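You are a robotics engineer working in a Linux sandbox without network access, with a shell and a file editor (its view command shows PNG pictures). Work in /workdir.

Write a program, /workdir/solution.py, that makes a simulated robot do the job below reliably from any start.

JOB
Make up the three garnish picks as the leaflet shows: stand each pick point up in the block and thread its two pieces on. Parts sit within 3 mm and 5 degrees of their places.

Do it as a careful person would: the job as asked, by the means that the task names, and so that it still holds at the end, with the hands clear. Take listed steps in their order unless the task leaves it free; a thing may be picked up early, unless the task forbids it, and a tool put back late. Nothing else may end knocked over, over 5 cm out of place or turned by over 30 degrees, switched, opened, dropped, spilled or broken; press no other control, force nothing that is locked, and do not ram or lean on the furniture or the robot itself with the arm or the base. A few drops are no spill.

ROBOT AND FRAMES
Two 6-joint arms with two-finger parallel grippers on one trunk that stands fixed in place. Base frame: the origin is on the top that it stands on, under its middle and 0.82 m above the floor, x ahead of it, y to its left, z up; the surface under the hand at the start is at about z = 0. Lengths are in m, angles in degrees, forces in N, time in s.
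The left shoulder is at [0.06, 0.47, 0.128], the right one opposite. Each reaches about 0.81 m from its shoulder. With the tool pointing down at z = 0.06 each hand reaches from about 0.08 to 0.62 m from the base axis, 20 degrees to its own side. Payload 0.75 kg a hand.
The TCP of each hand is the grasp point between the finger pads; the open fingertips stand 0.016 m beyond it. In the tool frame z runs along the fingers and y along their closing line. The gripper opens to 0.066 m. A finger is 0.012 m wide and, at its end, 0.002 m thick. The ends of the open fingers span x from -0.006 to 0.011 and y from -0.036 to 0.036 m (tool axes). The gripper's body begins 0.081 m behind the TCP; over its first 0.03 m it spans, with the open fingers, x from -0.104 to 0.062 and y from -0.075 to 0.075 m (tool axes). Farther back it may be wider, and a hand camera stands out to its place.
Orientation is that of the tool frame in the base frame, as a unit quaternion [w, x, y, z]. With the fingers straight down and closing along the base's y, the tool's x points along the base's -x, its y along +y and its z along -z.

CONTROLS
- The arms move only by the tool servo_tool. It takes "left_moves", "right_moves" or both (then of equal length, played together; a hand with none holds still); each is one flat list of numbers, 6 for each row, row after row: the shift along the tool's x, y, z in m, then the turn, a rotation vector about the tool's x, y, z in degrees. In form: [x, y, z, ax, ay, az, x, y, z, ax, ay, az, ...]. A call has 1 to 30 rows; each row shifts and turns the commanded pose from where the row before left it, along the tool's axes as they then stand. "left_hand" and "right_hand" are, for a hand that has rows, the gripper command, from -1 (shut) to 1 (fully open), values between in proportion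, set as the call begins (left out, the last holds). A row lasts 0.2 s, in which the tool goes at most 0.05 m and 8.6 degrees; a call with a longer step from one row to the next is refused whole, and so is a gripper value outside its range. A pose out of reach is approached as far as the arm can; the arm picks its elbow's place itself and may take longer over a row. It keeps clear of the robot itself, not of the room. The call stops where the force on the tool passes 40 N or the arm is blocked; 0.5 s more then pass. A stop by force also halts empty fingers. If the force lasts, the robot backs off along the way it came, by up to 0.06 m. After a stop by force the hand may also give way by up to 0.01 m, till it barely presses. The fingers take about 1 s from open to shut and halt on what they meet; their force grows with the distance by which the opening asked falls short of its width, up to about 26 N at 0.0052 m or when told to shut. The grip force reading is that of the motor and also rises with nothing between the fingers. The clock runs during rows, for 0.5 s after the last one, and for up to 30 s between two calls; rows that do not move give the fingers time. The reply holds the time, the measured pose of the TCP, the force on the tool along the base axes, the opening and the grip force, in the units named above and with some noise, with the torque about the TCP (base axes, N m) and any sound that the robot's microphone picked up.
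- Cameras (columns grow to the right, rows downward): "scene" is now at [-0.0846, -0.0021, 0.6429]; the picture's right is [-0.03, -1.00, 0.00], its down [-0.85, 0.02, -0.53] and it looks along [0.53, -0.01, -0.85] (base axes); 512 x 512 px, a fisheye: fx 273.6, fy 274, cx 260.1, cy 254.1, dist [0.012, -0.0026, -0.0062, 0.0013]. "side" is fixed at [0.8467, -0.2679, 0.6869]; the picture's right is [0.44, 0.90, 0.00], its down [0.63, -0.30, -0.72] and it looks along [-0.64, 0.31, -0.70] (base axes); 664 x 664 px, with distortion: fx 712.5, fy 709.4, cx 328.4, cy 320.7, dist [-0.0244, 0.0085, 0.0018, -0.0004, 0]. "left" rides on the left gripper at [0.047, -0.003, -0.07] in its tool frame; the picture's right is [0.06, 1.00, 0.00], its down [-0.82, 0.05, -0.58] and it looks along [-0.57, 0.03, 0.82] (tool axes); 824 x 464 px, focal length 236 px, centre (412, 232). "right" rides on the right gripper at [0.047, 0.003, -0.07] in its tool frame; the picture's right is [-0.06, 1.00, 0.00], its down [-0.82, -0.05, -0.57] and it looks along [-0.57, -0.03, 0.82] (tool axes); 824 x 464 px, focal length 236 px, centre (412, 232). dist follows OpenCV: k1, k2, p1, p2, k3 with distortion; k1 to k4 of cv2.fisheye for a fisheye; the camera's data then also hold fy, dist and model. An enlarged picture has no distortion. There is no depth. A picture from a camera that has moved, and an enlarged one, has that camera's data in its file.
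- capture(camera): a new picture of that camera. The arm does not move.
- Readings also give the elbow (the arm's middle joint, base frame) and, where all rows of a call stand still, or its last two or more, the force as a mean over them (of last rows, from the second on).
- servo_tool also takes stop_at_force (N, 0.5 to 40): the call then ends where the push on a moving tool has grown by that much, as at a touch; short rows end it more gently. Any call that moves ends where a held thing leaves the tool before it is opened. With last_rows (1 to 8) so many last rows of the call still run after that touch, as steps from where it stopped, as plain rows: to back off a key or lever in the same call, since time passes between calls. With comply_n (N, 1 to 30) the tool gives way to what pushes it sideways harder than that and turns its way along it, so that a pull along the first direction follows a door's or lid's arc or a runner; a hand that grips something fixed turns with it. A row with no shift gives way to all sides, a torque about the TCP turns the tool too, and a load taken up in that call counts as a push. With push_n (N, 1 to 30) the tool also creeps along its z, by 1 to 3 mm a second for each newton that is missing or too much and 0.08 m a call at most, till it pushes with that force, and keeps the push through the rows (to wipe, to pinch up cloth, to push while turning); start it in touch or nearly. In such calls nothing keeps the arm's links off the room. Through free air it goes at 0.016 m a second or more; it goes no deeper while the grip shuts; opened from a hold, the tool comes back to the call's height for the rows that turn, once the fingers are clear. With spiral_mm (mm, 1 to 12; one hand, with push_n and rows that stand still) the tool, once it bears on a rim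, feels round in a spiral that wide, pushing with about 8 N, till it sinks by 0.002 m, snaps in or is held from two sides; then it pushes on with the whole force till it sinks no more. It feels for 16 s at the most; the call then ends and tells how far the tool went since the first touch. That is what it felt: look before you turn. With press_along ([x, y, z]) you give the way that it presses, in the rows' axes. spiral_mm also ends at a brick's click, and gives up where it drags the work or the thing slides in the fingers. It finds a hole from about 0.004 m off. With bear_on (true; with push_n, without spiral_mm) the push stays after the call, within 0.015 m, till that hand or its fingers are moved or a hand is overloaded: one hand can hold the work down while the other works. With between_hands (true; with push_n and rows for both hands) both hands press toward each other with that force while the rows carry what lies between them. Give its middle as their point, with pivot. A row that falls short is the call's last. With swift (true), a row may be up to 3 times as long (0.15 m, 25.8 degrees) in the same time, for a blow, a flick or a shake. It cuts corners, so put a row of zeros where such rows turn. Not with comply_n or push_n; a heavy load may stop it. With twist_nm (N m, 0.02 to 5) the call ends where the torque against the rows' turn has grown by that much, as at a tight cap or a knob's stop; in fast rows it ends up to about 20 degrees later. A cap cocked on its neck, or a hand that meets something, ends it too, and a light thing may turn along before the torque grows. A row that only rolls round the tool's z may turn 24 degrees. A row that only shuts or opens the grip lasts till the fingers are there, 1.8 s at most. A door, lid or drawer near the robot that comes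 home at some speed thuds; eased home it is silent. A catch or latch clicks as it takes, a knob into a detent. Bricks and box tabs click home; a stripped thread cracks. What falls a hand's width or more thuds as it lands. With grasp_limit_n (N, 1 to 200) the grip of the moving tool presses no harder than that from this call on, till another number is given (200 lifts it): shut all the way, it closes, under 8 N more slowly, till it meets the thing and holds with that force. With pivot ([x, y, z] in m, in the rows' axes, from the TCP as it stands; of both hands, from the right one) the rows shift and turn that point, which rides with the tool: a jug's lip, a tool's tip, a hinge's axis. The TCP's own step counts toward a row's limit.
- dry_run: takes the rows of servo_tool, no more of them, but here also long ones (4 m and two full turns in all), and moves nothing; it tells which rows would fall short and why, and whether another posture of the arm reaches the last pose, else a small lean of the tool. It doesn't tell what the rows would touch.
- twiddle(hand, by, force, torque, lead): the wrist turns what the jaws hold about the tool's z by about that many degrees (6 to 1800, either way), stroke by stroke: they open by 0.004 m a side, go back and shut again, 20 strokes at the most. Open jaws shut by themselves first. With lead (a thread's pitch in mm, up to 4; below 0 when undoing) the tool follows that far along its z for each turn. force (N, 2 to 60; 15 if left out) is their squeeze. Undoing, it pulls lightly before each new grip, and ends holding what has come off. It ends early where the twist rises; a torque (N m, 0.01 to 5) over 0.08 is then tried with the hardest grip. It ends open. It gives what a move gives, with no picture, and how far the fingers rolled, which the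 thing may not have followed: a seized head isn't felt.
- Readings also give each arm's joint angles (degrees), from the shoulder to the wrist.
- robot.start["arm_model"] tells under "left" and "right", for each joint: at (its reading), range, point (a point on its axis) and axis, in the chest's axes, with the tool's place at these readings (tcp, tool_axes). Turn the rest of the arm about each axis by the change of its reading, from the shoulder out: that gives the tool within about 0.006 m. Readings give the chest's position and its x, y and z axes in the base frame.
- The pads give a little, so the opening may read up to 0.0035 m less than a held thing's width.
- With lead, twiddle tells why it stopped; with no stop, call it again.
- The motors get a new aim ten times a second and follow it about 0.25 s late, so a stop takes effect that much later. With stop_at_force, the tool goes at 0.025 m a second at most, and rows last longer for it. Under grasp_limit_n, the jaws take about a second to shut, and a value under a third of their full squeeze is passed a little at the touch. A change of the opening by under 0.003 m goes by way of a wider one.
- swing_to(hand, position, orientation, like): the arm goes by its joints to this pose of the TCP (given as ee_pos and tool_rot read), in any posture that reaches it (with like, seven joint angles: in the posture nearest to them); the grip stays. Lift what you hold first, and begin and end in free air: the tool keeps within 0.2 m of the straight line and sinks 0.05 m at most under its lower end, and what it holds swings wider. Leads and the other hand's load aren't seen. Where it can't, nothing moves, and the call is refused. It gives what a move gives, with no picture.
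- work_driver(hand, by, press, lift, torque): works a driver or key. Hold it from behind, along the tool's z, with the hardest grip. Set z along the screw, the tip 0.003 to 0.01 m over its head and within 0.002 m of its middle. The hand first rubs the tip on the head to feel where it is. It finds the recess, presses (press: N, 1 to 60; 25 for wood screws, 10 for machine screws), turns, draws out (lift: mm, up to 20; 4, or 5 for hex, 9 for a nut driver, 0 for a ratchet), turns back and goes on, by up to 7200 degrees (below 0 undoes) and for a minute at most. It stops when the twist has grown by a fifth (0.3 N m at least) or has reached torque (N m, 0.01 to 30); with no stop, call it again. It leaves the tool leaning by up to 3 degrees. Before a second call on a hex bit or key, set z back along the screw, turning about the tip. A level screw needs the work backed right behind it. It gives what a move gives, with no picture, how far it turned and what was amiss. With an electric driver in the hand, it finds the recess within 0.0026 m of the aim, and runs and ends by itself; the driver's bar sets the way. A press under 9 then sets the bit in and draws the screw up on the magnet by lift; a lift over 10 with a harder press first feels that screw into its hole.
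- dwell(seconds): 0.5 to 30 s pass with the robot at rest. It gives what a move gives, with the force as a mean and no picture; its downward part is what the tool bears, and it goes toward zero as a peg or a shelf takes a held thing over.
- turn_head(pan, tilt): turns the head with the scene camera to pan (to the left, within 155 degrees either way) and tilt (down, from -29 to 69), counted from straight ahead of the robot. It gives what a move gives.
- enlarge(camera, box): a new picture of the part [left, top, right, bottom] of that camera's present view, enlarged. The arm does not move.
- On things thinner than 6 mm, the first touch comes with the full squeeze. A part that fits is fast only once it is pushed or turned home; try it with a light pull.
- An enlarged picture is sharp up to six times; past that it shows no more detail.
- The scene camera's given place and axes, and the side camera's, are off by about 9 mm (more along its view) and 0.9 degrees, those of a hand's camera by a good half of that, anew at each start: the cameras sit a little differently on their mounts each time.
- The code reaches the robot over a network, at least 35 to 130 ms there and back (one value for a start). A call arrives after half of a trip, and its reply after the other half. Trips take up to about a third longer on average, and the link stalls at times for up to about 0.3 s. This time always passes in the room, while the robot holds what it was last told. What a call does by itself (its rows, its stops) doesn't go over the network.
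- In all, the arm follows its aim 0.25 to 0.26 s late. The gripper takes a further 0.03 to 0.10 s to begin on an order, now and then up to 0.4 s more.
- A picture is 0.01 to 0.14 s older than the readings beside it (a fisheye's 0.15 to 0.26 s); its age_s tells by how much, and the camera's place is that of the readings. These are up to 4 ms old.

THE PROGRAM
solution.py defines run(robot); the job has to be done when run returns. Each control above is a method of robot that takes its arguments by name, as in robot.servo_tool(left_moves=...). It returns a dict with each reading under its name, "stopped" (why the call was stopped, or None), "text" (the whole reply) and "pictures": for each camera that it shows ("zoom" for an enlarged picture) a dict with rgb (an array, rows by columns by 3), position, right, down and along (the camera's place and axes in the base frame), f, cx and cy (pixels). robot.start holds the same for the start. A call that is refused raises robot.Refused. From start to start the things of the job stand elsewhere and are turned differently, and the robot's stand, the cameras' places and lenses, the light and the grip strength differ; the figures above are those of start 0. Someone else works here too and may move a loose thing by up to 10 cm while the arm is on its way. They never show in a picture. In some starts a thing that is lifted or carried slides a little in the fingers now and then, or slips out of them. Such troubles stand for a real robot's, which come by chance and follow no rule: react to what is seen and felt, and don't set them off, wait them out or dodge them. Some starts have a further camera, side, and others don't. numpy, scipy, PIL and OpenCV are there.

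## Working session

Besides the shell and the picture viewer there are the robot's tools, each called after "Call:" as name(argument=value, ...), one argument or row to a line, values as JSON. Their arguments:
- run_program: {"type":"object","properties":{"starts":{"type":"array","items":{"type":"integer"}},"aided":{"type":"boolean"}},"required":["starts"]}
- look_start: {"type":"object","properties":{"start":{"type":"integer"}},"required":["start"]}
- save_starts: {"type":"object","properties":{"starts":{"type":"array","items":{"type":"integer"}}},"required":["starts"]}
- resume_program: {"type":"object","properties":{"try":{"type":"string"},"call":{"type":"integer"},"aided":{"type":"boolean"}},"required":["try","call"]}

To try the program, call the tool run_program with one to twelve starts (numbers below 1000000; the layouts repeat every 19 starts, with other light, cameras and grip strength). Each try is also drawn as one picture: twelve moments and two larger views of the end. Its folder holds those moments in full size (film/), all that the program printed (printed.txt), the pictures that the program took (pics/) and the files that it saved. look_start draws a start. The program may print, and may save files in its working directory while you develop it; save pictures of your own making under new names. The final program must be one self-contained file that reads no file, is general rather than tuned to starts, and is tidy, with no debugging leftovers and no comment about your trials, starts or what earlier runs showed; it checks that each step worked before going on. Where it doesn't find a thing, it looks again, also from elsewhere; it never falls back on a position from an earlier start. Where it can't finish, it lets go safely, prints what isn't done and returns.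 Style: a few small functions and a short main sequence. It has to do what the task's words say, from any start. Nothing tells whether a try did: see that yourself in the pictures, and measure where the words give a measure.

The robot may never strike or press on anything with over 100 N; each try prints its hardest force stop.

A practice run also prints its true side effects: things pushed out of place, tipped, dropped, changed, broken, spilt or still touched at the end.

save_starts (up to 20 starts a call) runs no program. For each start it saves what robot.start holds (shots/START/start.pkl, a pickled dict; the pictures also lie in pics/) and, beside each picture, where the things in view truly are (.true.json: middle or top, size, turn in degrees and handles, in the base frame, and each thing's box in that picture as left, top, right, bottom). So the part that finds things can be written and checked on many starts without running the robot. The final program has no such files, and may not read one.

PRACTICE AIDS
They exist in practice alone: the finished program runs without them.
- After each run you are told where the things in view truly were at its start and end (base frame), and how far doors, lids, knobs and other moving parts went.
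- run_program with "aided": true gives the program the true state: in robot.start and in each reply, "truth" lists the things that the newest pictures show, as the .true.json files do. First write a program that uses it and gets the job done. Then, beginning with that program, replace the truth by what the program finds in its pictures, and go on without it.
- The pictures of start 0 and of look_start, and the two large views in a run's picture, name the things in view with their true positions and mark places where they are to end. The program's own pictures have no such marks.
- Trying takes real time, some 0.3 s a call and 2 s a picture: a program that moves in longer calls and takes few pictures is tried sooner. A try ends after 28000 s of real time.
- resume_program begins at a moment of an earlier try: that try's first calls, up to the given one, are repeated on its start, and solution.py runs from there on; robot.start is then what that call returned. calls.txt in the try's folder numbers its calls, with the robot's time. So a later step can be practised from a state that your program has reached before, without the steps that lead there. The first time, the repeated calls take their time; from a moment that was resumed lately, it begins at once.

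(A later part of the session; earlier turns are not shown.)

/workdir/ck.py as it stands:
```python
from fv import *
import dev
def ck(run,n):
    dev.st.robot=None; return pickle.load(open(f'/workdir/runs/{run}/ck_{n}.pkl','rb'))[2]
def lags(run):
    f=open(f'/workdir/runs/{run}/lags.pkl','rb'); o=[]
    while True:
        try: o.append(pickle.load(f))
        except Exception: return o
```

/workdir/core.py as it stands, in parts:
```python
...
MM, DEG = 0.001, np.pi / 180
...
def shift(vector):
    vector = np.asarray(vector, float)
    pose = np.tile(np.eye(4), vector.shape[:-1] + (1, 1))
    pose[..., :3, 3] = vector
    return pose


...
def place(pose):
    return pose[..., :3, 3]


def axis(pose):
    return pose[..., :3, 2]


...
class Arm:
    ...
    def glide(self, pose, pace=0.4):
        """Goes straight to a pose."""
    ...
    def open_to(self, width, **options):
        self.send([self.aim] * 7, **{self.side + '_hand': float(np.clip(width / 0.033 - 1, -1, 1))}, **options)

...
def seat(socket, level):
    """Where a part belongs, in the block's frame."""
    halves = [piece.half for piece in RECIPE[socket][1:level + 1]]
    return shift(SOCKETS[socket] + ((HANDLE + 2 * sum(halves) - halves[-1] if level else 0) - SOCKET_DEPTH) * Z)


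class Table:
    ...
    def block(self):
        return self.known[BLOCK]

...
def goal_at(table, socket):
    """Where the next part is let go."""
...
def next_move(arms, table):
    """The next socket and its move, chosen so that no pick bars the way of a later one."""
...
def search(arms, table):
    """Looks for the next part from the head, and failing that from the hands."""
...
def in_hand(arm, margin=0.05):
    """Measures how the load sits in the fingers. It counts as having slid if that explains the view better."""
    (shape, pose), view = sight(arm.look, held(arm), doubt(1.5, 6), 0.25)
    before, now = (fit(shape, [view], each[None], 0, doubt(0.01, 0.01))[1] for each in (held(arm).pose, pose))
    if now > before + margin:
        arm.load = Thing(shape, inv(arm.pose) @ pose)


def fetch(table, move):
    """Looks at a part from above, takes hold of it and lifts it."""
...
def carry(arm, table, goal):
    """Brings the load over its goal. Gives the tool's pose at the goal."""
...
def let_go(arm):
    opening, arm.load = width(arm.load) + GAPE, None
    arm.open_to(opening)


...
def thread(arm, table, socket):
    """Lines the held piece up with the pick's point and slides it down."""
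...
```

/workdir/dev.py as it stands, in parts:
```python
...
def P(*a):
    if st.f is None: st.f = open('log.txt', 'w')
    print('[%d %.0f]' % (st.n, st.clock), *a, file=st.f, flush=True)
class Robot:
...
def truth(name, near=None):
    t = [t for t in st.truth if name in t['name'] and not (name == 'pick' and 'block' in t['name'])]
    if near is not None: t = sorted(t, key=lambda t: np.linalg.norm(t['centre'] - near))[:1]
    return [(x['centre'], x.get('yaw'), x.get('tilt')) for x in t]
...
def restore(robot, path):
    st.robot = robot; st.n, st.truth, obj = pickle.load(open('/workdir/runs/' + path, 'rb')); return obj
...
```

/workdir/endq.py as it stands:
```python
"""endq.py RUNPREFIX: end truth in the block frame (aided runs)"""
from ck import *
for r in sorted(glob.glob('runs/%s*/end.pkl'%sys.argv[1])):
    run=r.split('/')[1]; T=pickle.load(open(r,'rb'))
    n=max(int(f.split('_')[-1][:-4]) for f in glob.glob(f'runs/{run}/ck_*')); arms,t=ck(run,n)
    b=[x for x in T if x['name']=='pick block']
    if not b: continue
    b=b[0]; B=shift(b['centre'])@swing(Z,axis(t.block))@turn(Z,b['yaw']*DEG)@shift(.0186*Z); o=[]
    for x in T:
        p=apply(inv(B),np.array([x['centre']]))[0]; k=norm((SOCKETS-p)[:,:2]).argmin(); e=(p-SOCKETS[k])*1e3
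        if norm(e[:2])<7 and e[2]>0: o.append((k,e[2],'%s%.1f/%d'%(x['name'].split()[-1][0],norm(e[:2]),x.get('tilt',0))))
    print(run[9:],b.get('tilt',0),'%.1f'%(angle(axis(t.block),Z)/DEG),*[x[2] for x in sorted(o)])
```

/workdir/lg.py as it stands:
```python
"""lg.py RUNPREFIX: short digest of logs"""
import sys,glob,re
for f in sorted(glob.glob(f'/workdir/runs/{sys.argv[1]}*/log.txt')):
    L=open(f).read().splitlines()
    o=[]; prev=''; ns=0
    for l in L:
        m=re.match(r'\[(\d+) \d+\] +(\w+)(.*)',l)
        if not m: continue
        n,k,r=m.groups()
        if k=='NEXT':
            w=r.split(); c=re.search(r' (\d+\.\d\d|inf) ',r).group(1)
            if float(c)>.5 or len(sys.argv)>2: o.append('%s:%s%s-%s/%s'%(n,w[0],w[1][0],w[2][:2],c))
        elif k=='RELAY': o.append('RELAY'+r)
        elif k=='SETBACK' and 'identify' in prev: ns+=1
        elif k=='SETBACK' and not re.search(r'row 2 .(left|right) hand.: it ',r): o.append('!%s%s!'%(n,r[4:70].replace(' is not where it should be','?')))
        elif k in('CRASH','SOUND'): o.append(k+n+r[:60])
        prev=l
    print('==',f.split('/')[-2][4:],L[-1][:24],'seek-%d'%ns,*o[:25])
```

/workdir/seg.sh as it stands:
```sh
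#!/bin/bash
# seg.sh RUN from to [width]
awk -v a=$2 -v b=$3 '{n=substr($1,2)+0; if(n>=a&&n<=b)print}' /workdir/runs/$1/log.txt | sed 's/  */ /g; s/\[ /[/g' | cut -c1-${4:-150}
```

Call:
run_program(
  starts=[138,153,157,172,176,101,102,104,106,108,109,111],
  aided=true,
)

```text
start 138: the program ran to its end; ended at 855 s after 398 calls; force stops 0; side effects: none; picture: runs/028_start138/film.png
truly, at the start (base frame, m): pick block middle [0.159, 0.039, 0.023], turned 98.0 degrees; bamboo pick middle [0.297, 0.168, 0.016], turned -89.0 degrees; green olive middle [0.357, 0.091, 0.023], turned 69.0 degrees; black olive middle [0.291, -0.01, 0.022], turned -114.0 degrees; bamboo pick middle [0.296, 0.21, 0.016], turned -89.0 degrees; pitted cherry middle [0.158, -0.22, 0.01], turned -39.0 degrees; pitted cherry middle [0.229, -0.196, 0.02], turned 131.0 degrees; bamboo pick middle [0.296, 0.252, 0.016], turned -89.0 degrees; pearl onion middle [0.317, -0.239, 0.01], turned 22.0 degrees; green olive middle [0.277, 0.127, 0.023], turned -135.0 degrees; teal garnish board middle [0.302, 0.022, 0.005], turned -89.0 degrees; garnish leaflet middle [0.616, -0.111, 0.133], turned -101.0 degrees; tumbler middle [0.245, -0.49, 0.046], turned -90.0 degrees; top tool unit drawer middle [0.18, -0.022, -0.128], slid to 0.0 (shut 0.0, open 0.475)
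truly, at the end (base frame, m): pick block middle [0.159, 0.039, 0.023], turned 97.0 degrees; bamboo pick middle [0.15, -0.033, 0.076], turned 97.0 degrees; green olive middle [0.151, -0.033, 0.063], turned 153.0 degrees; black olive middle [0.148, -0.033, 0.088], turned 169.0 degrees; bamboo pick middle [0.134, 0.106, 0.076], turned 97.0 degrees; pitted cherry middle [0.142, 0.038, 0.08], turned -103.0 degrees; pitted cherry middle [0.145, 0.038, 0.06], turned 87.0 degrees; bamboo pick middle [0.143, 0.037, 0.076], turned 97.0 degrees; pearl onion middle [0.136, 0.106, 0.06], turned 42.0 degrees; green olive middle [0.132, 0.106, 0.083], turned -162.0 degrees; tumbler middle [0.245, -0.49, 0.046], turned -90.0 degrees; shot glass middle [0.235, 0.63, 0.03], turned -90.0 degrees; coaster middle [0.26, -0.61, 0.003], turned -90.0 degrees; shot glass middle [0.235, 0.71, 0.03], turned -90.0 degrees; coaster middle [0.25, -0.74, 0.003], turned -70.0 degrees; soda button middle [0.065, -0.74, 0.041], slid to -0.0 (shut 0.0, open 0.004)
truly, parts that move: top tool unit drawer slides from 0 (shut) to 475 (open) mm: 0 at the start, 0 to 0 on the way, 0 at the end; soda button slides from 0 (shut) to 4 (open) mm: -0 at the start, -0 to -0 on the way, -0 at the end
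Martini: done
Manhattan: done
Gibson: done

start 153: the program ran to its end; ended at 840 s after 399 calls; force stops 0; side effects: none; picture: runs/028_start153/film.png
truly, at the start (base frame, m): pick block middle [0.155, 0.141, 0.023], turned 94.0 degrees; bamboo pick middle [0.294, 0.179, 0.016], turned -91.0 degrees; green olive middle [0.326, -0.081, 0.023], turned -59.0 degrees; black olive middle [0.311, 0.012, 0.022], turned 75.0 degrees; bamboo pick middle [0.294, 0.221, 0.016], turned -91.0 degrees; pitted cherry middle [0.299, 0.13, 0.02], turned -50.0 degrees; pitted cherry middle [0.317, -0.228, 0.011], turned -22.0 degrees; bamboo pick middle [0.295, 0.263, 0.016], turned -91.0 degrees; pearl onion middle [0.245, 0.059, 0.02], turned 157.0 degrees; green olive middle [0.203, -0.053, 0.023], turned 127.0 degrees; teal garnish board middle [0.294, 0.033, 0.005], turned -91.0 degrees; garnish leaflet middle [0.616, 0.035, 0.133], turned -71.0 degrees; top tool unit drawer middle [0.18, -0.022, -0.128], slid to 0.0 (shut 0.0, open 0.475)
truly, at the end (base frame, m): pick block middle [0.155, 0.141, 0.023], turned 94.0 degrees; bamboo pick middle [0.139, 0.14, 0.076], turned 94.0 degrees; green olive middle [0.144, 0.07, 0.063], turned 165.0 degrees; black olive middle [0.141, 0.07, 0.088], turned 56.0 degrees; bamboo pick middle [0.134, 0.21, 0.076], turned 94.0 degrees; pitted cherry middle [0.14, 0.14, 0.06], turned 18.0 degrees; pitted cherry middle [0.139, 0.141, 0.08], turned 161.0 degrees; bamboo pick middle [0.144, 0.07, 0.076], turned 94.0 degrees; pearl onion middle [0.136, 0.209, 0.06], turned -121.0 degrees; green olive middle [0.132, 0.21, 0.083], turned 140.0 degrees; tumbler middle [0.245, -0.49, 0.046], turned -90.0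 degrees; shot glass middle [0.235, 0.63, 0.03], turned -90.0 degrees; coaster middle [0.26, -0.61, 0.003], turned -90.0 degrees; shot glass middle [0.235, 0.71, 0.03], turned -90.0 degrees; coaster middle [0.25, -0.74, 0.003], turned -70.0 degrees; soda button middle [0.065, -0.74, 0.041], slid to -0.0 (shut 0.0, open 0.004)
truly, parts that move: top tool unit drawer slides from 0 (shut) to 475 (open) mm: 0 at the start, 0 to 0 on the way, 0 at the end; soda button slides from 0 (shut) to 4 (open) mm: -0 at the start, -0 to -0 on the way, -0 at the end; second tool unit drawer slides from 0 (shut) to 475 (open) mm: 0 at the start, 0 to 0 on the way, 0 at the end
Martini: done
Manhattan: done
Gibson: done

start 157: the program ran to its end; ended at 885 s after 407 calls; force stops 0; side effects: none; picture: runs/028_start157/film.png
truly, at the start (base frame, m): pick block middle [0.159, 0.039, 0.023], turned 98.0 degrees; bamboo pick middle [0.297, 0.168, 0.016], turned -89.0 degrees; green olive middle [0.357, 0.091, 0.023], turned 69.0 degrees; black olive middle [0.291, -0.01, 0.022], turned -114.0 degrees; bamboo pick middle [0.296, 0.21, 0.016], turned -89.0 degrees; pitted cherry middle [0.158, -0.22, 0.01], turned -39.0 degrees; pitted cherry middle [0.229, -0.196, 0.02], turned 131.0 degrees; bamboo pick middle [0.296, 0.252, 0.016], turned -89.0 degrees; pearl onion middle [0.317, -0.239, 0.01], turned 22.0 degrees; green olive middle [0.277, 0.127, 0.023], turned -135.0 degrees; teal garnish board middle [0.302, 0.022, 0.005], turned -89.0 degrees; garnish leaflet middle [0.616, -0.111, 0.133], turned -101.0 degrees; tumbler middle [0.245, -0.49, 0.046], turned -90.0 degrees; top tool unit drawer middle [0.18, -0.022, -0.128], slid to 0.0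 (shut 0.0, open 0.475)
truly, at the end (base frame, m): pick block middle [0.159, 0.039, 0.023], turned 97.0 degrees; bamboo pick middle [0.133, 0.106, 0.076], turned 97.0 degrees; green olive middle [0.153, -0.033, 0.063], turned 151.0 degrees; black olive middle [0.15, -0.034, 0.088], turned -68.0 degrees; bamboo pick middle [0.143, 0.037, 0.076], turned 97.0 degrees; pitted cherry middle [0.141, 0.037, 0.08], turned -104.0 degrees; pitted cherry middle [0.145, 0.036, 0.06], turned 76.0 degrees; bamboo pick middle [0.152, -0.033, 0.076], turned 97.0 degrees; pearl onion middle [0.135, 0.106, 0.06], turned 49.0 degrees; green olive middle [0.131, 0.106, 0.083], turned -144.0 degrees; tumbler middle [0.245, -0.49, 0.046], turned -90.0 degrees; shot glass middle [0.235, 0.63, 0.03], turned -90.0 degrees; coaster middle [0.26, -0.61, 0.003], turned -90.0 degrees; shot glass middle [0.235, 0.71, 0.03], turned -90.0 degrees; coaster middle [0.25, -0.74, 0.003], turned -70.0 degrees; soda button middle [0.065, -0.74, 0.041], slid to -0.0 (shut 0.0, open 0.004)
truly, parts that move: top tool unit drawer slides from 0 (shut) to 475 (open) mm: 0 at the start, 0 to 0 on the way, 0 at the end; soda button slides from 0 (shut) to 4 (open) mm: -0 at the start, -0 to -0 on the way, -0 at the end; second tool unit drawer slides from 0 (shut) to 475 (open) mm: 0 at the start, 0 to 0 on the way, 0 at the end
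Martini: done
Manhattan: done
Gibson: done

start 172: the program ran to its end; ended at 924 s after 456 calls; force stops 0; side effects: none; picture: runs/028_start172/film.png
truly, at the start (base frame, m): pick block middle [0.155, 0.141, 0.023], turned 94.0 degrees; bamboo pick middle [0.294, 0.179, 0.016], turned -91.0 degrees; green olive middle [0.326, -0.081, 0.023], turned -59.0 degrees; black olive middle [0.311, 0.012, 0.022], turned 75.0 degrees; bamboo pick middle [0.294, 0.221, 0.016], turned -91.0 degrees; pitted cherry middle [0.299, 0.13, 0.02], turned -50.0 degrees; pitted cherry middle [0.317, -0.228, 0.011], turned -22.0 degrees; bamboo pick middle [0.295, 0.263, 0.016], turned -91.0 degrees; pearl onion middle [0.245, 0.059, 0.02], turned 157.0 degrees; green olive middle [0.203, -0.053, 0.023], turned 127.0 degrees; teal garnish board middle [0.294, 0.033, 0.005], turned -91.0 degrees; garnish leaflet middle [0.616, 0.035, 0.133], turned -71.0 degrees; top tool unit drawer middle [0.18, -0.022, -0.128], slid to 0.0 (shut 0.0, open 0.475); tumbler middle [0.245, -0.49, 0.046], turned -90.0 degrees
truly, at the end (base frame, m): pick block middle [0.155, 0.141, 0.023], turned 94.0 degrees; bamboo pick middle [0.139, 0.14, 0.076], turned 94.0 degrees; green olive middle [0.144, 0.07, 0.063], turned -138.0 degrees; black olive middle [0.141, 0.071, 0.088], turned 56.0 degrees; bamboo pick middle [0.134, 0.21, 0.076], turned 94.0 degrees; pitted cherry middle [0.14, 0.14, 0.06], turned -18.0 degrees; pitted cherry middle [0.137, 0.14, 0.08], turned 90.0 degrees; bamboo pick middle [0.144, 0.071, 0.076], turned 94.0 degrees; pearl onion middle [0.135, 0.211, 0.06], turned -117.0 degrees; green olive middle [0.132, 0.21, 0.083], turned 157.0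 degrees; tumbler middle [0.245, -0.49, 0.046], turned -90.0 degrees; shot glass middle [0.235, 0.63, 0.03], turned -90.0 degrees; coaster middle [0.26, -0.61, 0.003], turned -90.0 degrees; shot glass middle [0.235, 0.71, 0.03], turned -90.0 degrees; coaster middle [0.25, -0.74, 0.003], turned -70.0 degrees; soda button middle [0.065, -0.74, 0.041], slid to -0.0 (shut 0.0, open 0.004)
truly, parts that move: top tool unit drawer slides from 0 (shut) to 475 (open) mm: 0 at the start, 0 to 0 on the way, 0 at the end; soda button slides from 0 (shut) to 4 (open) mm: -0 at the start, -0 to -0 on the way, -0 at the end; second tool unit drawer slides from 0 (shut) to 475 (open) mm: 0 at the start, 0 to 0 on the way, 0 at the end
Martini: done
Manhattan: done
Gibson: done

start 176: the program ran to its end; ended at 857 s after 398 calls; force stops 0; side effects: none; picture: runs/028_start176/film.png
truly, at the start (base frame, m): pick block middle [0.159, 0.039, 0.023], turned 98.0 degrees; bamboo pick middle [0.297, 0.168, 0.016], turned -89.0 degrees; green olive middle [0.357, 0.091, 0.023], turned 69.0 degrees; black olive middle [0.291, -0.01, 0.022], turned -114.0 degrees; bamboo pick middle [0.296, 0.21, 0.016], turned -89.0 degrees; pitted cherry middle [0.158, -0.22, 0.01], turned -39.0 degrees; pitted cherry middle [0.229, -0.196, 0.02], turned 131.0 degrees; bamboo pick middle [0.296, 0.252, 0.016], turned -89.0 degrees; pearl onion middle [0.317, -0.239, 0.01], turned 22.0 degrees; green olive middle [0.277, 0.127, 0.023], turned -135.0 degrees; teal garnish board middle [0.302, 0.022, 0.005], turned -89.0 degrees; garnish leaflet middle [0.616, -0.111, 0.133], turned -101.0 degrees; top tool unit drawer middle [0.18, -0.022, -0.128], slid to 0.0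 (shut 0.0, open 0.475); tumbler middle [0.245, -0.49, 0.046], turned -90.0 degrees
truly, at the end (base frame, m): pick block middle [0.159, 0.039, 0.023], turned 97.0 degrees; bamboo pick middle [0.134, 0.106, 0.076], turned 97.0 degrees; green olive middle [0.132, 0.107, 0.083], turned 59.0 degrees; black olive middle [0.148, -0.032, 0.088], turned 174.0 degrees; bamboo pick middle [0.143, 0.037, 0.076], turned 97.0 degrees; pitted cherry middle [0.141, 0.036, 0.08], turned -98.0 degrees; pitted cherry middle [0.144, 0.037, 0.06], turned 72.0 degrees; bamboo pick middle [0.15, -0.033, 0.076], turned 97.0 degrees; pearl onion middle [0.135, 0.105, 0.06], turned 53.0 degrees; green olive middle [0.151, -0.032, 0.063], turned -64.0 degrees; tumbler middle [0.245, -0.49, 0.046], turned -90.0 degrees; shot glass middle [0.235, 0.63, 0.03], turned -90.0 degrees; coaster middle [0.26, -0.61, 0.003], turned -90.0 degrees; shot glass middle [0.235, 0.71, 0.03], turned -90.0 degrees; coaster middle [0.25, -0.74, 0.003], turned -70.0 degrees; soda button middle [0.065, -0.74, 0.041], slid to -0.0 (shut 0.0, open 0.004)
truly, parts that move: top tool unit drawer slides from 0 (shut) to 475 (open) mm: 0 at the start, 0 to 0 on the way, 0 at the end; soda button slides from 0 (shut) to 4 (open) mm: -0 at the start, -0 to -0 on the way, -0 at the end; second tool unit drawer slides from 0 (shut) to 475 (open) mm: 0 at the start, 0 to 0 on the way, 0 at the end
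Martini: done
Manhattan: done
Gibson: done

start 101: the program ran to its end; ended at 831 s after 392 calls; force stops 0; side effects: none; picture: runs/028_start101/film.png
truly, at the start (base frame, m): pick block middle [0.229, 0.061, 0.027], turned 8.0 degrees; bamboo pick middle [0.278, 0.172, 0.016], turned -89.0 degrees; green olive middle [0.215, -0.046, 0.023], turned -65.0 degrees; black olive middle [0.167, -0.156, 0.009], turned 91.0 degrees; bamboo pick middle [0.277, 0.214, 0.016], turned -89.0 degrees; pitted cherry middle [0.133, -0.097, 0.011], turned -55.0 degrees; pitted cherry middle [0.402, 0.018, 0.01], turned 91.0 degrees; bamboo pick middle [0.277, 0.256, 0.016], turned -89.0 degrees; pearl onion middle [0.314, -0.252, 0.01], turned 92.0 degrees; green olive middle [0.236, -0.113, 0.023], turned -47.0 degrees; teal garnish board middle [0.283, 0.026, 0.005], turned -89.0 degrees; garnish leaflet middle [0.615, -0.029, 0.133], turned -75.0 degrees; top tool unit drawer middle [0.18, -0.022, -0.128], slid to 0.0 (shut 0.0, open 0.475); tumbler middle [0.245, -0.49, 0.046], turned -90.0 degrees
truly, at the end (base frame, m): pick block middle [0.229, 0.061, 0.027], turned 8.0 degrees; bamboo pick middle [0.227, 0.068, 0.082], turned 99.0 degrees; green olive middle [0.158, 0.06, 0.068], turned -29.0 degrees; black olive middle [0.158, 0.058, 0.093], turned 14.0 degrees; bamboo pick middle [0.297, 0.078, 0.083], turned -171.0 degrees; pitted cherry middle [0.227, 0.069, 0.066], turned 100.0 degrees; pitted cherry middle [0.227, 0.069, 0.086], turned -132.0 degrees; bamboo pick middle [0.158, 0.059, 0.081], turned 98.0 degrees; pearl onion middle [0.297, 0.079, 0.067], turned -170.0 degrees; green olive middle [0.295, 0.079, 0.09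], turned 4.0 degrees; tumbler middle [0.245, -0.49, 0.046], turned -90.0 degrees; shot glass middle [0.235, 0.63, 0.03], turned -90.0 degrees; coaster middle [0.26, -0.61, 0.003], turned -90.0 degrees; shot glass middle [0.235, 0.71, 0.03], turned -90.0 degrees; coaster middle [0.25, -0.74, 0.003], turned -70.0 degrees; soda button middle [0.065, -0.74, 0.041], slid to -0.0 (shut 0.0, open 0.004)
truly, parts that move: top tool unit drawer slides from 0 (shut) to 475 (open) mm: 0 at the start, 0 to 0 on the way, 0 at the end; soda button slides from 0 (shut) to 4 (open) mm: -0 at the start, -0 to -0 on the way, -0 at the end; second tool unit drawer slides from 0 (shut) to 475 (open) mm: 0 at the start, 0 to 0 on the way, 0 at the end
Martini: done
Manhattan: done
Gibson: done

start 102: the program ran to its end; ended at 842 s after 408 calls; force stops 0; side effects: none; picture: runs/028_start102/film.png
truly, at the start (base frame, m): pick block middle [0.31, 0.02, 0.028], turned -90.0 degrees; bamboo pick middle [0.287, 0.166, 0.016], turned -90.0 degrees; green olive middle [0.185, -0.15, 0.013], turned 9.0 degrees; black olive middle [0.221, 0.101, 0.022], turned 167.0 degrees; bamboo pick middle [0.287, 0.208, 0.016], turned -90.0 degrees; pitted cherry middle [0.166, -0.197, 0.01], turned -105.0 degrees; pitted cherry middle [0.375, -0.223, 0.02], turned -67.0 degrees; bamboo pick middle [0.287, 0.25, 0.016], turned -90.0 degrees; pearl onion middle [0.155, -0.079, 0.01], turned 30.0 degrees; green olive middle [0.199, 0.022, 0.023], turned -25.0 degrees; teal garnish board middle [0.29, 0.02, 0.005], turned -90.0 degrees; tumbler middle [0.245, -0.49, 0.046], turned -90.0 degrees; garnish leaflet middle [0.638, 0.091, 0.133], turned -82.0 degrees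; top tool unit drawer middle [0.18, -0.022, -0.128], slid to 0.0 (shut 0.0, open 0.475)
truly, at the end (base frame, m): pick block middle [0.31, 0.02, 0.028], turned -90.0 degrees; bamboo pick middle [0.318, 0.09, 0.083], turned -179.0 degrees; green olive middle [0.318, -0.052, 0.09], turned 135.0 degrees; black olive middle [0.317, 0.091, 0.095], turned -15.0 degrees; bamboo pick middle [0.318, -0.05, 0.083], turned -90.0 degrees; pitted cherry middle [0.318, 0.018, 0.087], turned -115.0 degrees; pitted cherry middle [0.317, 0.019, 0.067], turned 165.0 degrees; bamboo pick middle [0.318, 0.02, 0.083], turned -90.0 degrees; pearl onion middle [0.318, -0.051, 0.067], turned 87.0 degrees; green olive middle [0.318, 0.089, 0.07], turned 39.0 degrees; tumbler middle [0.245, -0.49, 0.046], turned -90.0 degrees; shot glass middle [0.235, 0.63, 0.03], turned -90.0 degrees; coaster middle [0.26, -0.61, 0.003], turned -90.0 degrees; shot glass middle [0.235, 0.71, 0.03], turned -90.0 degrees; coaster middle [0.25, -0.74, 0.003], turned -70.0 degrees; soda button middle [0.065, -0.74, 0.041], slid to -0.0 (shut 0.0, open 0.004)
truly, parts that move: top tool unit drawer slides from 0 (shut) to 475 (open) mm: 0 at the start, 0 to 0 on the way, 0 at the end; soda button slides from 0 (shut) to 4 (open) mm: -0 at the start, -0 to -0 on the way, -0 at the end; second tool unit drawer slides from 0 (shut) to 475 (open) mm: 0 at the start, 0 to 0 on the way, 0 at the end
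Martini: done
Manhattan: done
Gibson: done

start 104: the program ran to its end; ended at 805 s after 401 calls; force stops 0; side effects: none; picture: runs/028_start104/film.png
truly, at the start (base frame, m): pick block middle [0.31, -0.18, 0.028], turned -90.0 degrees; bamboo pick middle [0.287, -0.034, 0.016], turned -90.0 degrees; green olive middle [0.398, -0.246, 0.013], turned -175.0 degrees; black olive middle [0.171, -0.123, 0.012], turned 44.0 degrees; bamboo pick middle [0.287, 0.008, 0.016], turned -90.0 degrees; pitted cherry middle [0.216, -0.481, 0.01], turned 99.0 degrees; pitted cherry middle [0.35, -0.335, 0.02], turned -41.0 degrees; bamboo pick middle [0.287, 0.05, 0.016], turned -90.0 degrees; pearl onion middle [0.181, -0.398, 0.01], turned 31.0 degrees; green olive middle [0.168, -0.238, 0.013], turned -33.0 degrees; shot glass middle [0.235, 0.43, 0.03], turned -90.0 degrees; shot glass middle [0.235, 0.51, 0.03], turned -90.0 degrees; teal garnish board middle [0.29, -0.18, 0.005], turned -90.0 degrees; tumbler middle [0.245, -0.69, 0.046], turned -90.0 degrees; garnish leaflet middle [0.644, -0.282, 0.133], turned -88.0 degrees
truly, at the end (base frame, m): pick block middle [0.31, -0.18, 0.028], turned -90.0 degrees; bamboo pick middle [0.318, -0.25, 0.083], turned 0.0 degrees; green olive middle [0.319, -0.251, 0.09], turned 89.0 degrees; black olive middle [0.318, -0.11, 0.095], turned 50.0 degrees; bamboo pick middle [0.318, -0.11, 0.083], turned 180.0 degrees; pitted cherry middle [0.319, -0.18, 0.087], turned -174.0 degrees; pitted cherry middle [0.317, -0.181, 0.067], turned -57.0 degrees; bamboo pick middle [0.318, -0.18, 0.083], turned 180.0 degrees; pearl onion middle [0.318, -0.249, 0.067], turned 15.0 degrees; green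 olive middle [0.318, -0.11, 0.07], turned -161.0 degrees; shot glass middle [0.235, 0.43, 0.03], turned -90.0 degrees; shot glass middle [0.235, 0.51, 0.03], turned -90.0 degrees; tumbler middle [0.245, -0.69, 0.046], turned -90.0 degrees; teal garnish board middle [0.29, -0.18, 0.005], turned -90.0 degrees
truly, parts that move: top tool unit drawer slides from 0 (shut) to 475 (open) mm: 0 at the start, 0 to 0 on the way, 0 at the end; second tool unit drawer slides from 0 (shut) to 475 (open) mm: 0 at the start, 0 to 0 on the way, 0 at the end; third tool unit drawer slides from 0 (shut) to 475 (open) mm: 0 at the start, 0 to 0 on the way, 0 at the end
Martini: done
Manhattan: done
Gibson: done

start 106: the program ran to its end; ended at 880 s after 422 calls; force stops 0; side effects: none; picture: runs/028_start106/film.png
truly, at the start (base frame, m): pick block middle [0.301, 0.049, 0.028], turned -86.0 degrees; bamboo pick middle [0.268, 0.193, 0.016], turned -86.0 degrees; green olive middle [0.175, -0.071, 0.009], turned 92.0 degrees; black olive middle [0.316, -0.153, 0.022], turned 3.0 degrees; bamboo pick middle [0.265, 0.235, 0.016], turned -86.0 degrees; pitted cherry middle [0.213, 0.099, 0.02], turned -77.0 degrees; pitted cherry middle [0.384, -0.167, 0.02], turned -23.0 degrees; bamboo pick middle [0.262, 0.277, 0.016], turned -86.0 degrees; pearl onion middle [0.215, 0.031, 0.02], turned -147.0 degrees; green olive middle [0.165, -0.246, 0.013], turned -45.0 degrees; teal garnish board middle [0.281, 0.048, 0.005], turned -86.0 degrees; garnish leaflet middle [0.654, -0.054, 0.133], turned -91.0 degrees; tumbler middle [0.245, -0.49, 0.046], turned -90.0 degrees; top tool unit drawer middle [0.18, -0.022, -0.128], slid to 0.0 (shut 0.0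, open 0.475)
truly, at the end (base frame, m): pick block middle [0.301, 0.049, 0.028], turned -86.0 degrees; bamboo pick middle [0.314, -0.02, 0.083], turned -86.0 degrees; green olive middle [0.313, -0.021, 0.09], turned 39.0 degrees; black olive middle [0.305, 0.12, 0.095], turned 65.0 degrees; bamboo pick middle [0.304, 0.12, 0.083], turned -86.0 degrees; pitted cherry middle [0.31, 0.05, 0.067], turned -43.0 degrees; pitted cherry middle [0.31, 0.049, 0.087], turned -7.0 degrees; bamboo pick middle [0.309, 0.05, 0.083], turned -85.0 degrees; pearl onion middle [0.315, -0.02, 0.067], turned -135.0 degrees; green olive middle [0.305, 0.119, 0.07], turned 2.0 degrees; tumbler middle [0.245, -0.49, 0.046], turned -90.0 degrees; shot glass middle [0.235, 0.63, 0.03], turned -90.0 degrees; coaster middle [0.26, -0.61, 0.003], turned -90.0 degrees; shot glass middle [0.235, 0.71, 0.03], turned -90.0 degrees; coaster middle [0.25, -0.74, 0.003], turned -70.0 degrees; soda button middle [0.065, -0.74, 0.041], slid to -0.0 (shut 0.0, open 0.004)
truly, parts that move: top tool unit drawer slides from 0 (shut) to 475 (open) mm: 0 at the start, 0 to 0 on the way, 0 at the end; soda button slides from 0 (shut) to 4 (open) mm: -0 at the start, -0 to -0 on the way, -0 at the end
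Martini: done
Manhattan: done
Gibson: done

start 108: the program ran to its end; ended at 829 s after 410 calls; force stops 0; side effects: none; picture: runs/028_start108/film.png
truly, at the start (base frame, m): pick block middle [0.314, 0.027, 0.028], turned -87.0 degrees; bamboo pick middle [0.283, 0.171, 0.016], turned -87.0 degrees; green olive middle [0.347, -0.186, 0.023], turned -65.0 degrees; black olive middle [0.197, -0.271, 0.012], turned 71.0 degrees; bamboo pick middle [0.28, 0.213, 0.016], turned -87.0 degrees; pitted cherry middle [0.221, -0.122, 0.02], turned 176.0 degrees; pitted cherry middle [0.167, 0.006, 0.011], turned 113.0 degrees; bamboo pick middle [0.278, 0.255, 0.016], turned -87.0 degrees; pearl onion middle [0.143, 0.112, 0.01], turned 119.0 degrees; green olive middle [0.301, -0.29, 0.013], turned 14.0 degrees; teal garnish board middle [0.294, 0.026, 0.005], turned -87.0 degrees; garnish leaflet middle [0.599, -0.07, 0.133], turned -98.0 degrees; top tool unit drawer middle [0.18, -0.022, -0.128], slid to 0.0 (shut 0.0, open 0.475)
truly, at the end (base frame, m): pick block middle [0.314, 0.027, 0.028], turned -87.0 degrees; bamboo pick middle [0.318, 0.097, 0.083], turned -87.0 degrees; green olive middle [0.317, 0.096, 0.07], turned -37.0 degrees; black olive middle [0.317, 0.097, 0.095], turned 178.0 degrees; bamboo pick middle [0.322, 0.027, 0.083], turned -86.0 degrees; pitted cherry middle [0.322, 0.028, 0.087], turned 129.0 degrees; pitted cherry middle [0.323, 0.027, 0.067], turned 111.0 degrees; bamboo pick middle [0.327, -0.043, 0.083], turned -86.0 degrees; pearl onion middle [0.326, -0.044, 0.067], turned -173.0 degrees; green olive middle [0.327, -0.044, 0.09], turned 101.0 degrees; tumbler middle [0.245, -0.49, 0.046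], turned -90.0 degrees; shot glass middle [0.235, 0.63, 0.03], turned -90.0 degrees; coaster middle [0.26, -0.61, 0.003], turned -90.0 degrees; shot glass middle [0.235, 0.71, 0.03], turned -90.0 degrees; coaster middle [0.25, -0.74, 0.003], turned -70.0 degrees; soda button middle [0.065, -0.74, 0.041], slid to -0.0 (shut 0.0, open 0.004)
truly, parts that move: top tool unit drawer slides from 0 (shut) to 475 (open) mm: 0 at the start, 0 to 0 on the way, 0 at the end; soda button slides from 0 (shut) to 4 (open) mm: -0 at the start, -0 to -0 on the way, -0 at the end
Martini: done
Manhattan: done
Gibson: done

start 109: the program ran to its end; ended at 807 s after 395 calls; force stops 0; side effects: none; picture: runs/028_start109/film.png
truly, at the start (base frame, m): pick block middle [0.296, -0.094, 0.028], turned 165.0 degrees; bamboo pick middle [0.287, 0.016, 0.016], turned -90.0 degrees; green olive middle [0.323, -0.333, 0.023], turned 90.0 degrees; black olive middle [0.318, -0.433, 0.012], turned -114.0 degrees; bamboo pick middle [0.287, 0.058, 0.016], turned -90.0 degrees; pitted cherry middle [0.185, -0.396, 0.01], turned 94.0 degrees; pitted cherry middle [0.272, -0.213, 0.02], turned -75.0 degrees; bamboo pick middle [0.287, 0.1, 0.016], turned -90.0 degrees; pearl onion middle [0.163, -0.218, 0.01], turned 92.0 degrees; green olive middle [0.145, -0.267, 0.013], turned 173.0 degrees; shot glass middle [0.235, 0.48, 0.03], turned -90.0 degrees; shot glass middle [0.235, 0.56, 0.03], turned -90.0 degrees; tumbler middle [0.245, -0.64, 0.046], turned -90.0 degrees; teal garnish board middle [0.29, -0.13, 0.005], turned -90.0 degrees
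truly, at the end (base frame, m): pick block middle [0.296, -0.094, 0.028], turned 165.0 degrees; bamboo pick middle [0.226, -0.085, 0.083], turned 165.0 degrees; green olive middle [0.36, -0.12, 0.07], turned 169.0 degrees; black olive middle [0.361, -0.12, 0.095], turned 19.0 degrees; bamboo pick middle [0.294, -0.102, 0.083], turned 166.0 degrees; pitted cherry middle [0.294, -0.103, 0.087], turned 53.0 degrees; pitted cherry middle [0.294, -0.104, 0.067], turned -52.0 degrees; bamboo pick middle [0.361, -0.12, 0.083], turned 165.0 degrees; pearl onion middle [0.226, -0.085, 0.067], turned 103.0 degrees; green olive middle [0.226, -0.086, 0.09], turned -102.0 degrees; shot glass middle [0.235, 0.48, 0.03], turned -90.0 degrees; shot glass middle [0.235, 0.56, 0.03], turned -90.0 degrees; tumbler middle [0.245, -0.64, 0.046], turned -90.0 degrees; coaster middle [0.26, -0.76, 0.003], turned -90.0 degrees
truly, parts that move: top tool unit drawer slides from 0 (shut) to 475 (open) mm: 0 at the start, 0 to 0 on the way, 0 at the end; second tool unit drawer slides from 0 (shut) to 475 (open) mm: 0 at the start, 0 to 0 on the way, 0 at the end; third tool unit drawer slides from 0 (shut) to 475 (open) mm: 0 at the start, 0 to 0 on the way, 0 at the end
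Martini: done
Manhattan: done
Gibson: done

start 111: the program ran to its end; ended at 841 s after 418 calls; force stops 0; side effects: none; picture: runs/028_start111/film.png
truly, at the start (base frame, m): pick block middle [0.23, -0.147, 0.027], turned -24.0 degrees; bamboo pick middle [0.299, 0.016, 0.016], turned -91.0 degrees; green olive middle [0.383, -0.114, 0.023], turned -23.0 degrees; black olive middle [0.176, -0.274, 0.012], turned 126.0 degrees; bamboo pick middle [0.3, 0.058, 0.016], turned -91.0 degrees; pitted cherry middle [0.236, -0.413, 0.01], turned -105.0 degrees; pitted cherry middle [0.432, -0.242, 0.01], turned -176.0 degrees; bamboo pick middle [0.3, 0.1, 0.016], turned -91.0 degrees; pearl onion middle [0.298, -0.424, 0.01], turned -102.0 degrees; green olive middle [0.18, -0.338, 0.013], turned -83.0 degrees; shot glass middle [0.235, 0.48, 0.03], turned -90.0 degrees; shot glass middle [0.235, 0.56, 0.03], turned -90.0 degrees; tumbler middle [0.245, -0.64, 0.046], turned -90.0 degrees; teal garnish board middle [0.3, -0.13, 0.005], turned -91.0 degrees
truly, at the end (base frame, m): pick block middle [0.229, -0.148, 0.027], turned -24.0 degrees; bamboo pick middle [0.231, -0.141, 0.082], turned 156.0 degrees; green olive middle [0.168, -0.112, 0.067], turned -84.0 degrees; black olive middle [0.168, -0.112, 0.092], turned 151.0 degrees; bamboo pick middle [0.295, -0.169, 0.083], turned 156.0 degrees; pitted cherry middle [0.232, -0.141, 0.086], turned 17.0 degrees; pitted cherry middle [0.231, -0.14, 0.066], turned 163.0 degrees; bamboo pick middle [0.167, -0.112, 0.08], turned 156.0 degrees; pearl onion middle [0.295, -0.169, 0.067], turned -126.0 degrees; green olive middle [0.294, -0.169, 0.09], turned -17.0 degrees; shot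 glass middle [0.235, 0.48, 0.03], turned -90.0 degrees; shot glass middle [0.235, 0.56, 0.03], turned -90.0 degrees; tumbler middle [0.245, -0.64, 0.046], turned -90.0 degrees; coaster middle [0.26, -0.76, 0.003], turned -90.0 degrees
truly, parts that move: top tool unit drawer slides from 0 (shut) to 475 (open) mm: 0 at the start, 0 to 0 on the way, 0 at the end; second tool unit drawer slides from 0 (shut) to 475 (open) mm: 0 at the start, 0 to 0 on the way, 0 at the end
Martini: done
Manhattan: done
Gibson: done
```

```bash
cd /workdir; python endq.py 028; python lg.py 028; for s in 138 176 157; do grep "NEXT" runs/028_start$s/log.txt | tail -3| cut -c1-110; done
```

```text
101 1 1.1 o0.5/1 p0.7/1 o1.8/1 c0.4/1 p1.4/1 c0.4/179 o0.4/1 p1.3/1 o1.2/1
102 0 0.1 o0.9/0 p0.1/0 o1.5/0 c1.4/0 p0.1/0 c1.9/0 o0.9/0 p0.1/0 o1.9/0
104 0 0.1 o0.1/0 p0.1/0 o0.1/0 c1.4/0 p0.1/0 c1.0/0 o1.0/0 p0.1/0 o1.4/0
106 0 0.2 o0.9/0 p0.7/0 o0.9/0 c1.0/0 p0.5/0 c1.0/0 o1.1/0 p0.3/0 o1.3/180
108 0 0.2 o1.9/0 p0.6/0 o1.5/0 c1.0/180 p0.4/0 c0.7/0 o1.5/0 p1.3/0 o1.9/0
109 0 0.4 o1.4/0 p0.3/0 o0.3/0 c2.1/0 p0.3/0 c1.0/0 o1.2/180 p1.1/0 o2.0/0
111 1 1.3 o0.6/1 p0.2/1 o1.1/179 c0.6/179 p0.6/1 c1.2/1 o0.4/1 p0.2/1 o0.9/1
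138 8 8.9 o2.4/12 p1.4/12 o1.4/12 c0.7/8 p0.2/8 c1.1/8 o1.0/8 p0.5/8 o1.2/8
153 8 8.7 o1.7/8 p0.2/8 o0.9/8 c1.3/8 p0.2/8 c1.4/8 o0.9/8 p0.3/8 o1.0/8
157 8 8.5 o1.1/8 p0.8/8 o1.6/8 c1.5/8 p0.2/8 c1.5/8 o2.1/9 p1.7/9 o2.6/9
172 8 8.7 o1.7/9 p1.0/9 o1.4/9 c1.3/8 p0.2/8 c1.2/8 o1.8/8 p0.3/8 o1.0/8
176 8 8.1 o2.8/12 p2.1/12 o2.4/12 c1.8/9 p0.5/9 c2.2/9 o2.9/8 p1.1/8 o2.0/8
== start101 [392 831] END cpu 87 MB  seek-0
== start102 [408 842] END cpu 96 MB  seek-0 !143 block?! !175 block?! !301 black olive?!
== start104 [401 805] END cpu 93 MB  seek-0 267:2r-on/1.11 !280 pick's point?! !387 pick's point?!
== start106 [422 880] END cpu 90 MB  seek-0 !109 block?! !350 right arm was stopped: stopped in row 9 (right hand): the held th! !352 right hand is empty!
== start108 [410 829] END cpu 86 MB  seek-0 !142 block?! !174 block?!
== start109 [395 807] END cpu 86 MB  seek-0 369:1r-ch/0.61
== start111 [418 841] END cpu 91 MB  seek-0 !308 black olive?!
== start138 [398 855] END cpu 88 MB  seek-0
== start153 [399 840] END cpu 87 MB  seek-0 !74 block is not to be seen!
== start157 [407 884] END cpu 95 MB  seek-0 !337 green olive?!
== start172 [456 924] END cpu 108 MB seek-0 !231 cherry?! !389 cherry cannot be placed as it is held! !399 cherry cannot be placed as it is held! !406 cherry cannot be placed as it is held! !413 cherry does not go into its place!
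== start176 [398 857] END cpu 91 MB  seek-0
[299 645] NEXT 0 left black olive 0.02 [ 0.29 -0.01  0.02] 20
[336 720] NEXT 2 left green olive 0.02 [0.27 0.13 0.02] 20
[369 785] NEXT 1 right cherry 0.15 [ 0.15 -0.22  0.01] -10
[301 653] NEXT 2 left green olive 0.00 [0.36 0.09 0.02] 20
[332 714] NEXT 0 left black olive 0.02 [ 0.29 -0.01  0.02] 20
[370 789] NEXT 1 right cherry 0.16 [ 0.16 -0.22  0.01] -10
[334 729] NEXT 2 left green olive 0.02 [0.28 0.12 0.02] 20
[347 750] NEXT 2 left green olive 0.00 [0.34 0.05 0.02] 20
[379 815] NEXT 1 right cherry 0.16 [ 0.15 -0.23  0.01] -10
```

```bash
cd /workdir && ./seg.sh 028_start138 299 330 130 | grep -v genexpr; ./seg.sh 028_start176 343 364 130 | grep -v genexpr
```

```text
[299 645] NEXT 0 left black olive 0.02 [0.29 -0.01 0.02] 20
[300 653] open 40.0 -> 40.1
[303 661] fit#174 sight<fetch black olive 0.59 [1.34 0.24 -0.88 0.21 0.73 -0.52]
[303 661] fit#175 sight<fetch black olive 0.59 [0.07 -0.17 -0.24 0.68 -0.06 7.36]
[304 664] open 29.6 -> 29.8
[305 667] glide [-1.28 -0.83 0.54] [0.41 -0.22 -0.01]
[305 667] settle [-1.28 -0.83 0.54] [0.41 -0.22 -0.01]
[306 670] glide [0.84 -0.94 0.01] [-0.09 -0.26 -0.31]
[308 674] settle [-0.42 -0.26 0.14] [0.41 0.03 -0.03]
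[309 676] open 0.0 -> 19.3
[310 680] glide [1.04 1.31 -1.44] [-0.06 0.44 -0.39]
[311 680] fit#176 sight<in_hand black olive 0.60 [0.89 -0.19 0.68 -0.31 -0.27 -0. ]
[311 680] load [1.81 -0.34 8.39] [-0.35 -0.01 -0.94]
[312 686] carry tilt 14 [-78.29 22.79 70.53 -8.9 73.97 60.13]
[313 686] fit#179 sight<in_hand black olive 0.59 [0.4 1.19 -0.54 -0.04 0.06 -0. ]
[313 686] load [1.81 -0.34 8.39] [-0.35 -0.01 -0.94]
[314 686] fit#182 sight<confirm pick's point 0.74 [0.02 0.07 0.03 -0.66 -0.5 0. ]
[315 686] fit#183 sight<thread pick's point 0.50 [-0. 0.02 0.01 -0.14 -0.04 -0. ]
[316 689] glide [-0.23 0.08 1.06] [-0.04 -0.13 0.15]
[319 694] settle [-0.43 -0.87 -0.6 ] [-0.17 -0.17 0.01]
[320 698] glide [0.27 0.12 -0.29] [0.21 0.11 -0.11]
[321 698] fit#184 sight<in_hand black olive 0.58 [0.58 1.2 -0.69 -0.11 0.03 0. ]
[321 698] load [1.81 -0.34 8.39] [-0.35 -0.01 -0.94]
[322 702] glide [-1.08 0.62 -1.28] [0.22 0.18 -0.29]
[323 704] glide [0.05 0.26 -0.54] [-0.17 0.11 -0.2 ]
[324 706] open 29.6 -> 29.8
[326 710] glide [1.21 -1.4 -1.12] [-0.28 0.12 0.14]
[329 720] fit#187 sight<confirm black olive 0.45 [0.41 2.58 1.13 -2.1 0.1 -0. ]
[329 720] CHECKPOINT [3, 2, 2]
[343 746] settle [-0.11 -0.65 0.63] [0.06 -0.04 0.22]
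[344 749] open 0.0 -> 18.7
[345 752] glide [-0.82 0.16 -2.46] [0.08 0.39 0.21]
[346 752] fit#195 sight<in_hand black olive 0.61 [0.72 0.34 -1.08 0.64 0.05 0. ]
[346 752] load [2.14 0.74 10.5 ] [-0.35 0. -0.94]
[347 757] carry tilt 16 [-79.26 19.75 75.21 -6.73 68.44 48.75]
[348 757] fit#198 sight<in_hand black olive 0.63 [-1.27 0.19 -0.7 0.03 -0. 0. ]
[348 757] load [2.14 0.74 10.5 ] [-0.35 0. -0.94]
[349 757] fit#201 sight<confirm pick's point 0.68 [-0.03 -0. 0.02 -0.42 -0.17 -0. ]
[350 757] fit#202 sight<thread pick's point 0.60 [-0. 0. 0.02 -0.35 -0.02 -0. ]
[351 760] glide [-0.25 0.19 -0.12] [0.05 0.05 0.23]
[353 764] settle [0.27 -0.36 0.43] [-0.13 0.02 -0.33]
[354 767] glide [0.25 -0.75 1.4 ] [-0.09 -0. -0.09]
[355 767] fit#203 sight<in_hand black olive 0.64 [-1.05 0.01 -0.43 0.09 0.06 -0. ]
[355 767] load [2.14 0.74 10.5 ] [-0.35 0. -0.94]
[356 771] glide [0.33 -0.04 -0.46] [-0.02 -0.18 -0.1 ]
[357 774] glide [1.66 0.88 -0.57] [-0.15 0.05 0.11]
[358 776] open 29.6 -> 29.9
[360 780] glide [0.99 -0.29 -0.38] [0.05 0.15 0. ]
[363 789] fit#206 sight<confirm black olive 0.42 [0.31 2.79 0.27 -2.62 0.04 0. ]
[363 789] CHECKPOINT [3, 2, 3]
```

```bash
cd /workdir && ls runs/028_start138/ck_* | tr '\n' ' '; (cat hdr.py; cat <<'E'
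def run(robot):
    robot=dev.Robot(robot); arms,table=dev.restore(robot,'028_start138/ck_292.pkl')
    search(arms,table); k,m=next_move(arms,table); fetch(table,m); a=m.arm; g=goal_at(table,k); carry(a,table,g); in_hand(a)
    pick=table.block@seat(k,0); S=table.block@seat(k,2)
    def T(tag):
        robot.capture(camera='scene')
        t=truth('pick',place(pick)+.05*Z)[0]; o=truth('black',None)[0]; gr=truth('green',place(pick)+.04*Z)[0]
        return '%s %d/%.0f,%.0f,%.0f'%(tag,t[2],t[0][0]*1e3,gr[0][0]*1e3,o[0][0]*1e3)
    P('EXP',T('before')); thread(a,table,k); P('EXP',T('threaded')); L=a.load; let_go(a); P('EXP',T('open')); robot.dwell(seconds=10); P('EXP',T('later'))
    up=(Z-axis(table.block))*.076; R0=a.pose
    def go(off): a.glide(shift(place(S-R0@L.pose)+off)@R0,0.15)
    for rep in range(3):
      for draw,back,drop in ((.75,.1,12),(.75,.35,12),(.75,.75,12),(.75,.35,3),(.75,.1,3),(1,.3,3),(1,.3,12)):
        go(0*Z); a.open_to(0,grasp_limit_n=7); go(-.4*up+.02*axis(pick))
        go(draw*up+(drop+8)*MM*axis(pick)); o=[T('drawn')]; go(back*up+drop*MM*axis(pick)); o.append(T('back'))
        a.open_to(.03); o.append(T('open')); robot.dwell(seconds=10); o.append(T('later')); P('EXP',draw,back,drop,*o)
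E
) > solution.py
```

```text
runs/028_start138/ck_122.pkl runs/028_start138/ck_156.pkl runs/028_start138/ck_188.pkl runs/028_start138/ck_225.pkl runs/028_start138/ck_257.pkl runs/028_start138/ck_292.pkl runs/028_start138/ck_329.pkl runs/028_start138/ck_362.pkl runs/028_start138/ck_87.pkl 
```

Call:
resume_program(
  try="028_start138",
  call=292,
  aided=true,
)

```text
start 138: the program ran to its end; ended at 1310 s after 269 calls; force stops 0; side effects: none; picture: runs/029_start138/film.png
truly, at the start (base frame, m): pick block middle [0.159, 0.039, 0.023], turned 98.0 degrees; bamboo pick middle [0.297, 0.168, 0.016], turned -89.0 degrees; green olive middle [0.357, 0.091, 0.023], turned 69.0 degrees; black olive middle [0.291, -0.01, 0.022], turned -114.0 degrees; bamboo pick middle [0.296, 0.21, 0.016], turned -89.0 degrees; pitted cherry middle [0.158, -0.22, 0.01], turned -39.0 degrees; pitted cherry middle [0.229, -0.196, 0.02], turned 131.0 degrees; bamboo pick middle [0.296, 0.252, 0.016], turned -89.0 degrees; pearl onion middle [0.317, -0.239, 0.01], turned 22.0 degrees; green olive middle [0.277, 0.127, 0.023], turned -135.0 degrees; teal garnish board middle [0.302, 0.022, 0.005], turned -89.0 degrees; garnish leaflet middle [0.616, -0.111, 0.133], turned -101.0 degrees; tumbler middle [0.245, -0.49, 0.046], turned -90.0 degrees; top tool unit drawer middle [0.18, -0.022, -0.128], slid to 0.0 (shut 0.0, open 0.475)
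truly, at the end (base frame, m): pick block middle [0.159, 0.039, 0.022], turned 97.0 degrees; bamboo pick middle [0.153, -0.032, 0.077], turned 97.0 degrees; green olive middle [0.153, -0.031, 0.064], turned 154.0 degrees; black olive middle [0.151, -0.033, 0.088], turned 165.0 degrees; bamboo pick middle [0.137, 0.107, 0.075], turned 97.0 degrees; pitted cherry middle [0.158, -0.22, 0.01], turned -39.0 degrees; pitted cherry middle [0.146, 0.038, 0.06], turned 87.0 degrees; bamboo pick middle [0.146, 0.038, 0.076], turned 97.0 degrees; pearl onion middle [0.137, 0.106, 0.059], turned 42.0 degrees; green olive middle [0.277, 0.127, 0.023], turned -135.0 degrees; teal garnish board middle [0.303, 0.022, 0.005], turned -89.0 degrees; top tool unit drawer middle [0.18, -0.022, -0.128], slid to 0.0 (shut 0.0, open 0.475); tumbler middle [0.245, -0.49, 0.046], turned -90.0 degrees; coaster middle [0.26, -0.61, 0.003], turned -90.0 degrees; coaster middle [0.25, -0.74, 0.003], turned -70.0 degrees; soda button middle [0.065, -0.74, 0.041], slid to -0.0 (shut 0.0, open 0.004)
truly, parts that move: top tool unit drawer slides from 0 (shut) to 475 (open) mm: 0 at the start, 0 to 0 on the way, 0 at the end; soda button slides from 0 (shut) to 4 (open) mm: -0 at the start, -0 to -0 on the way, -0 at the end
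```

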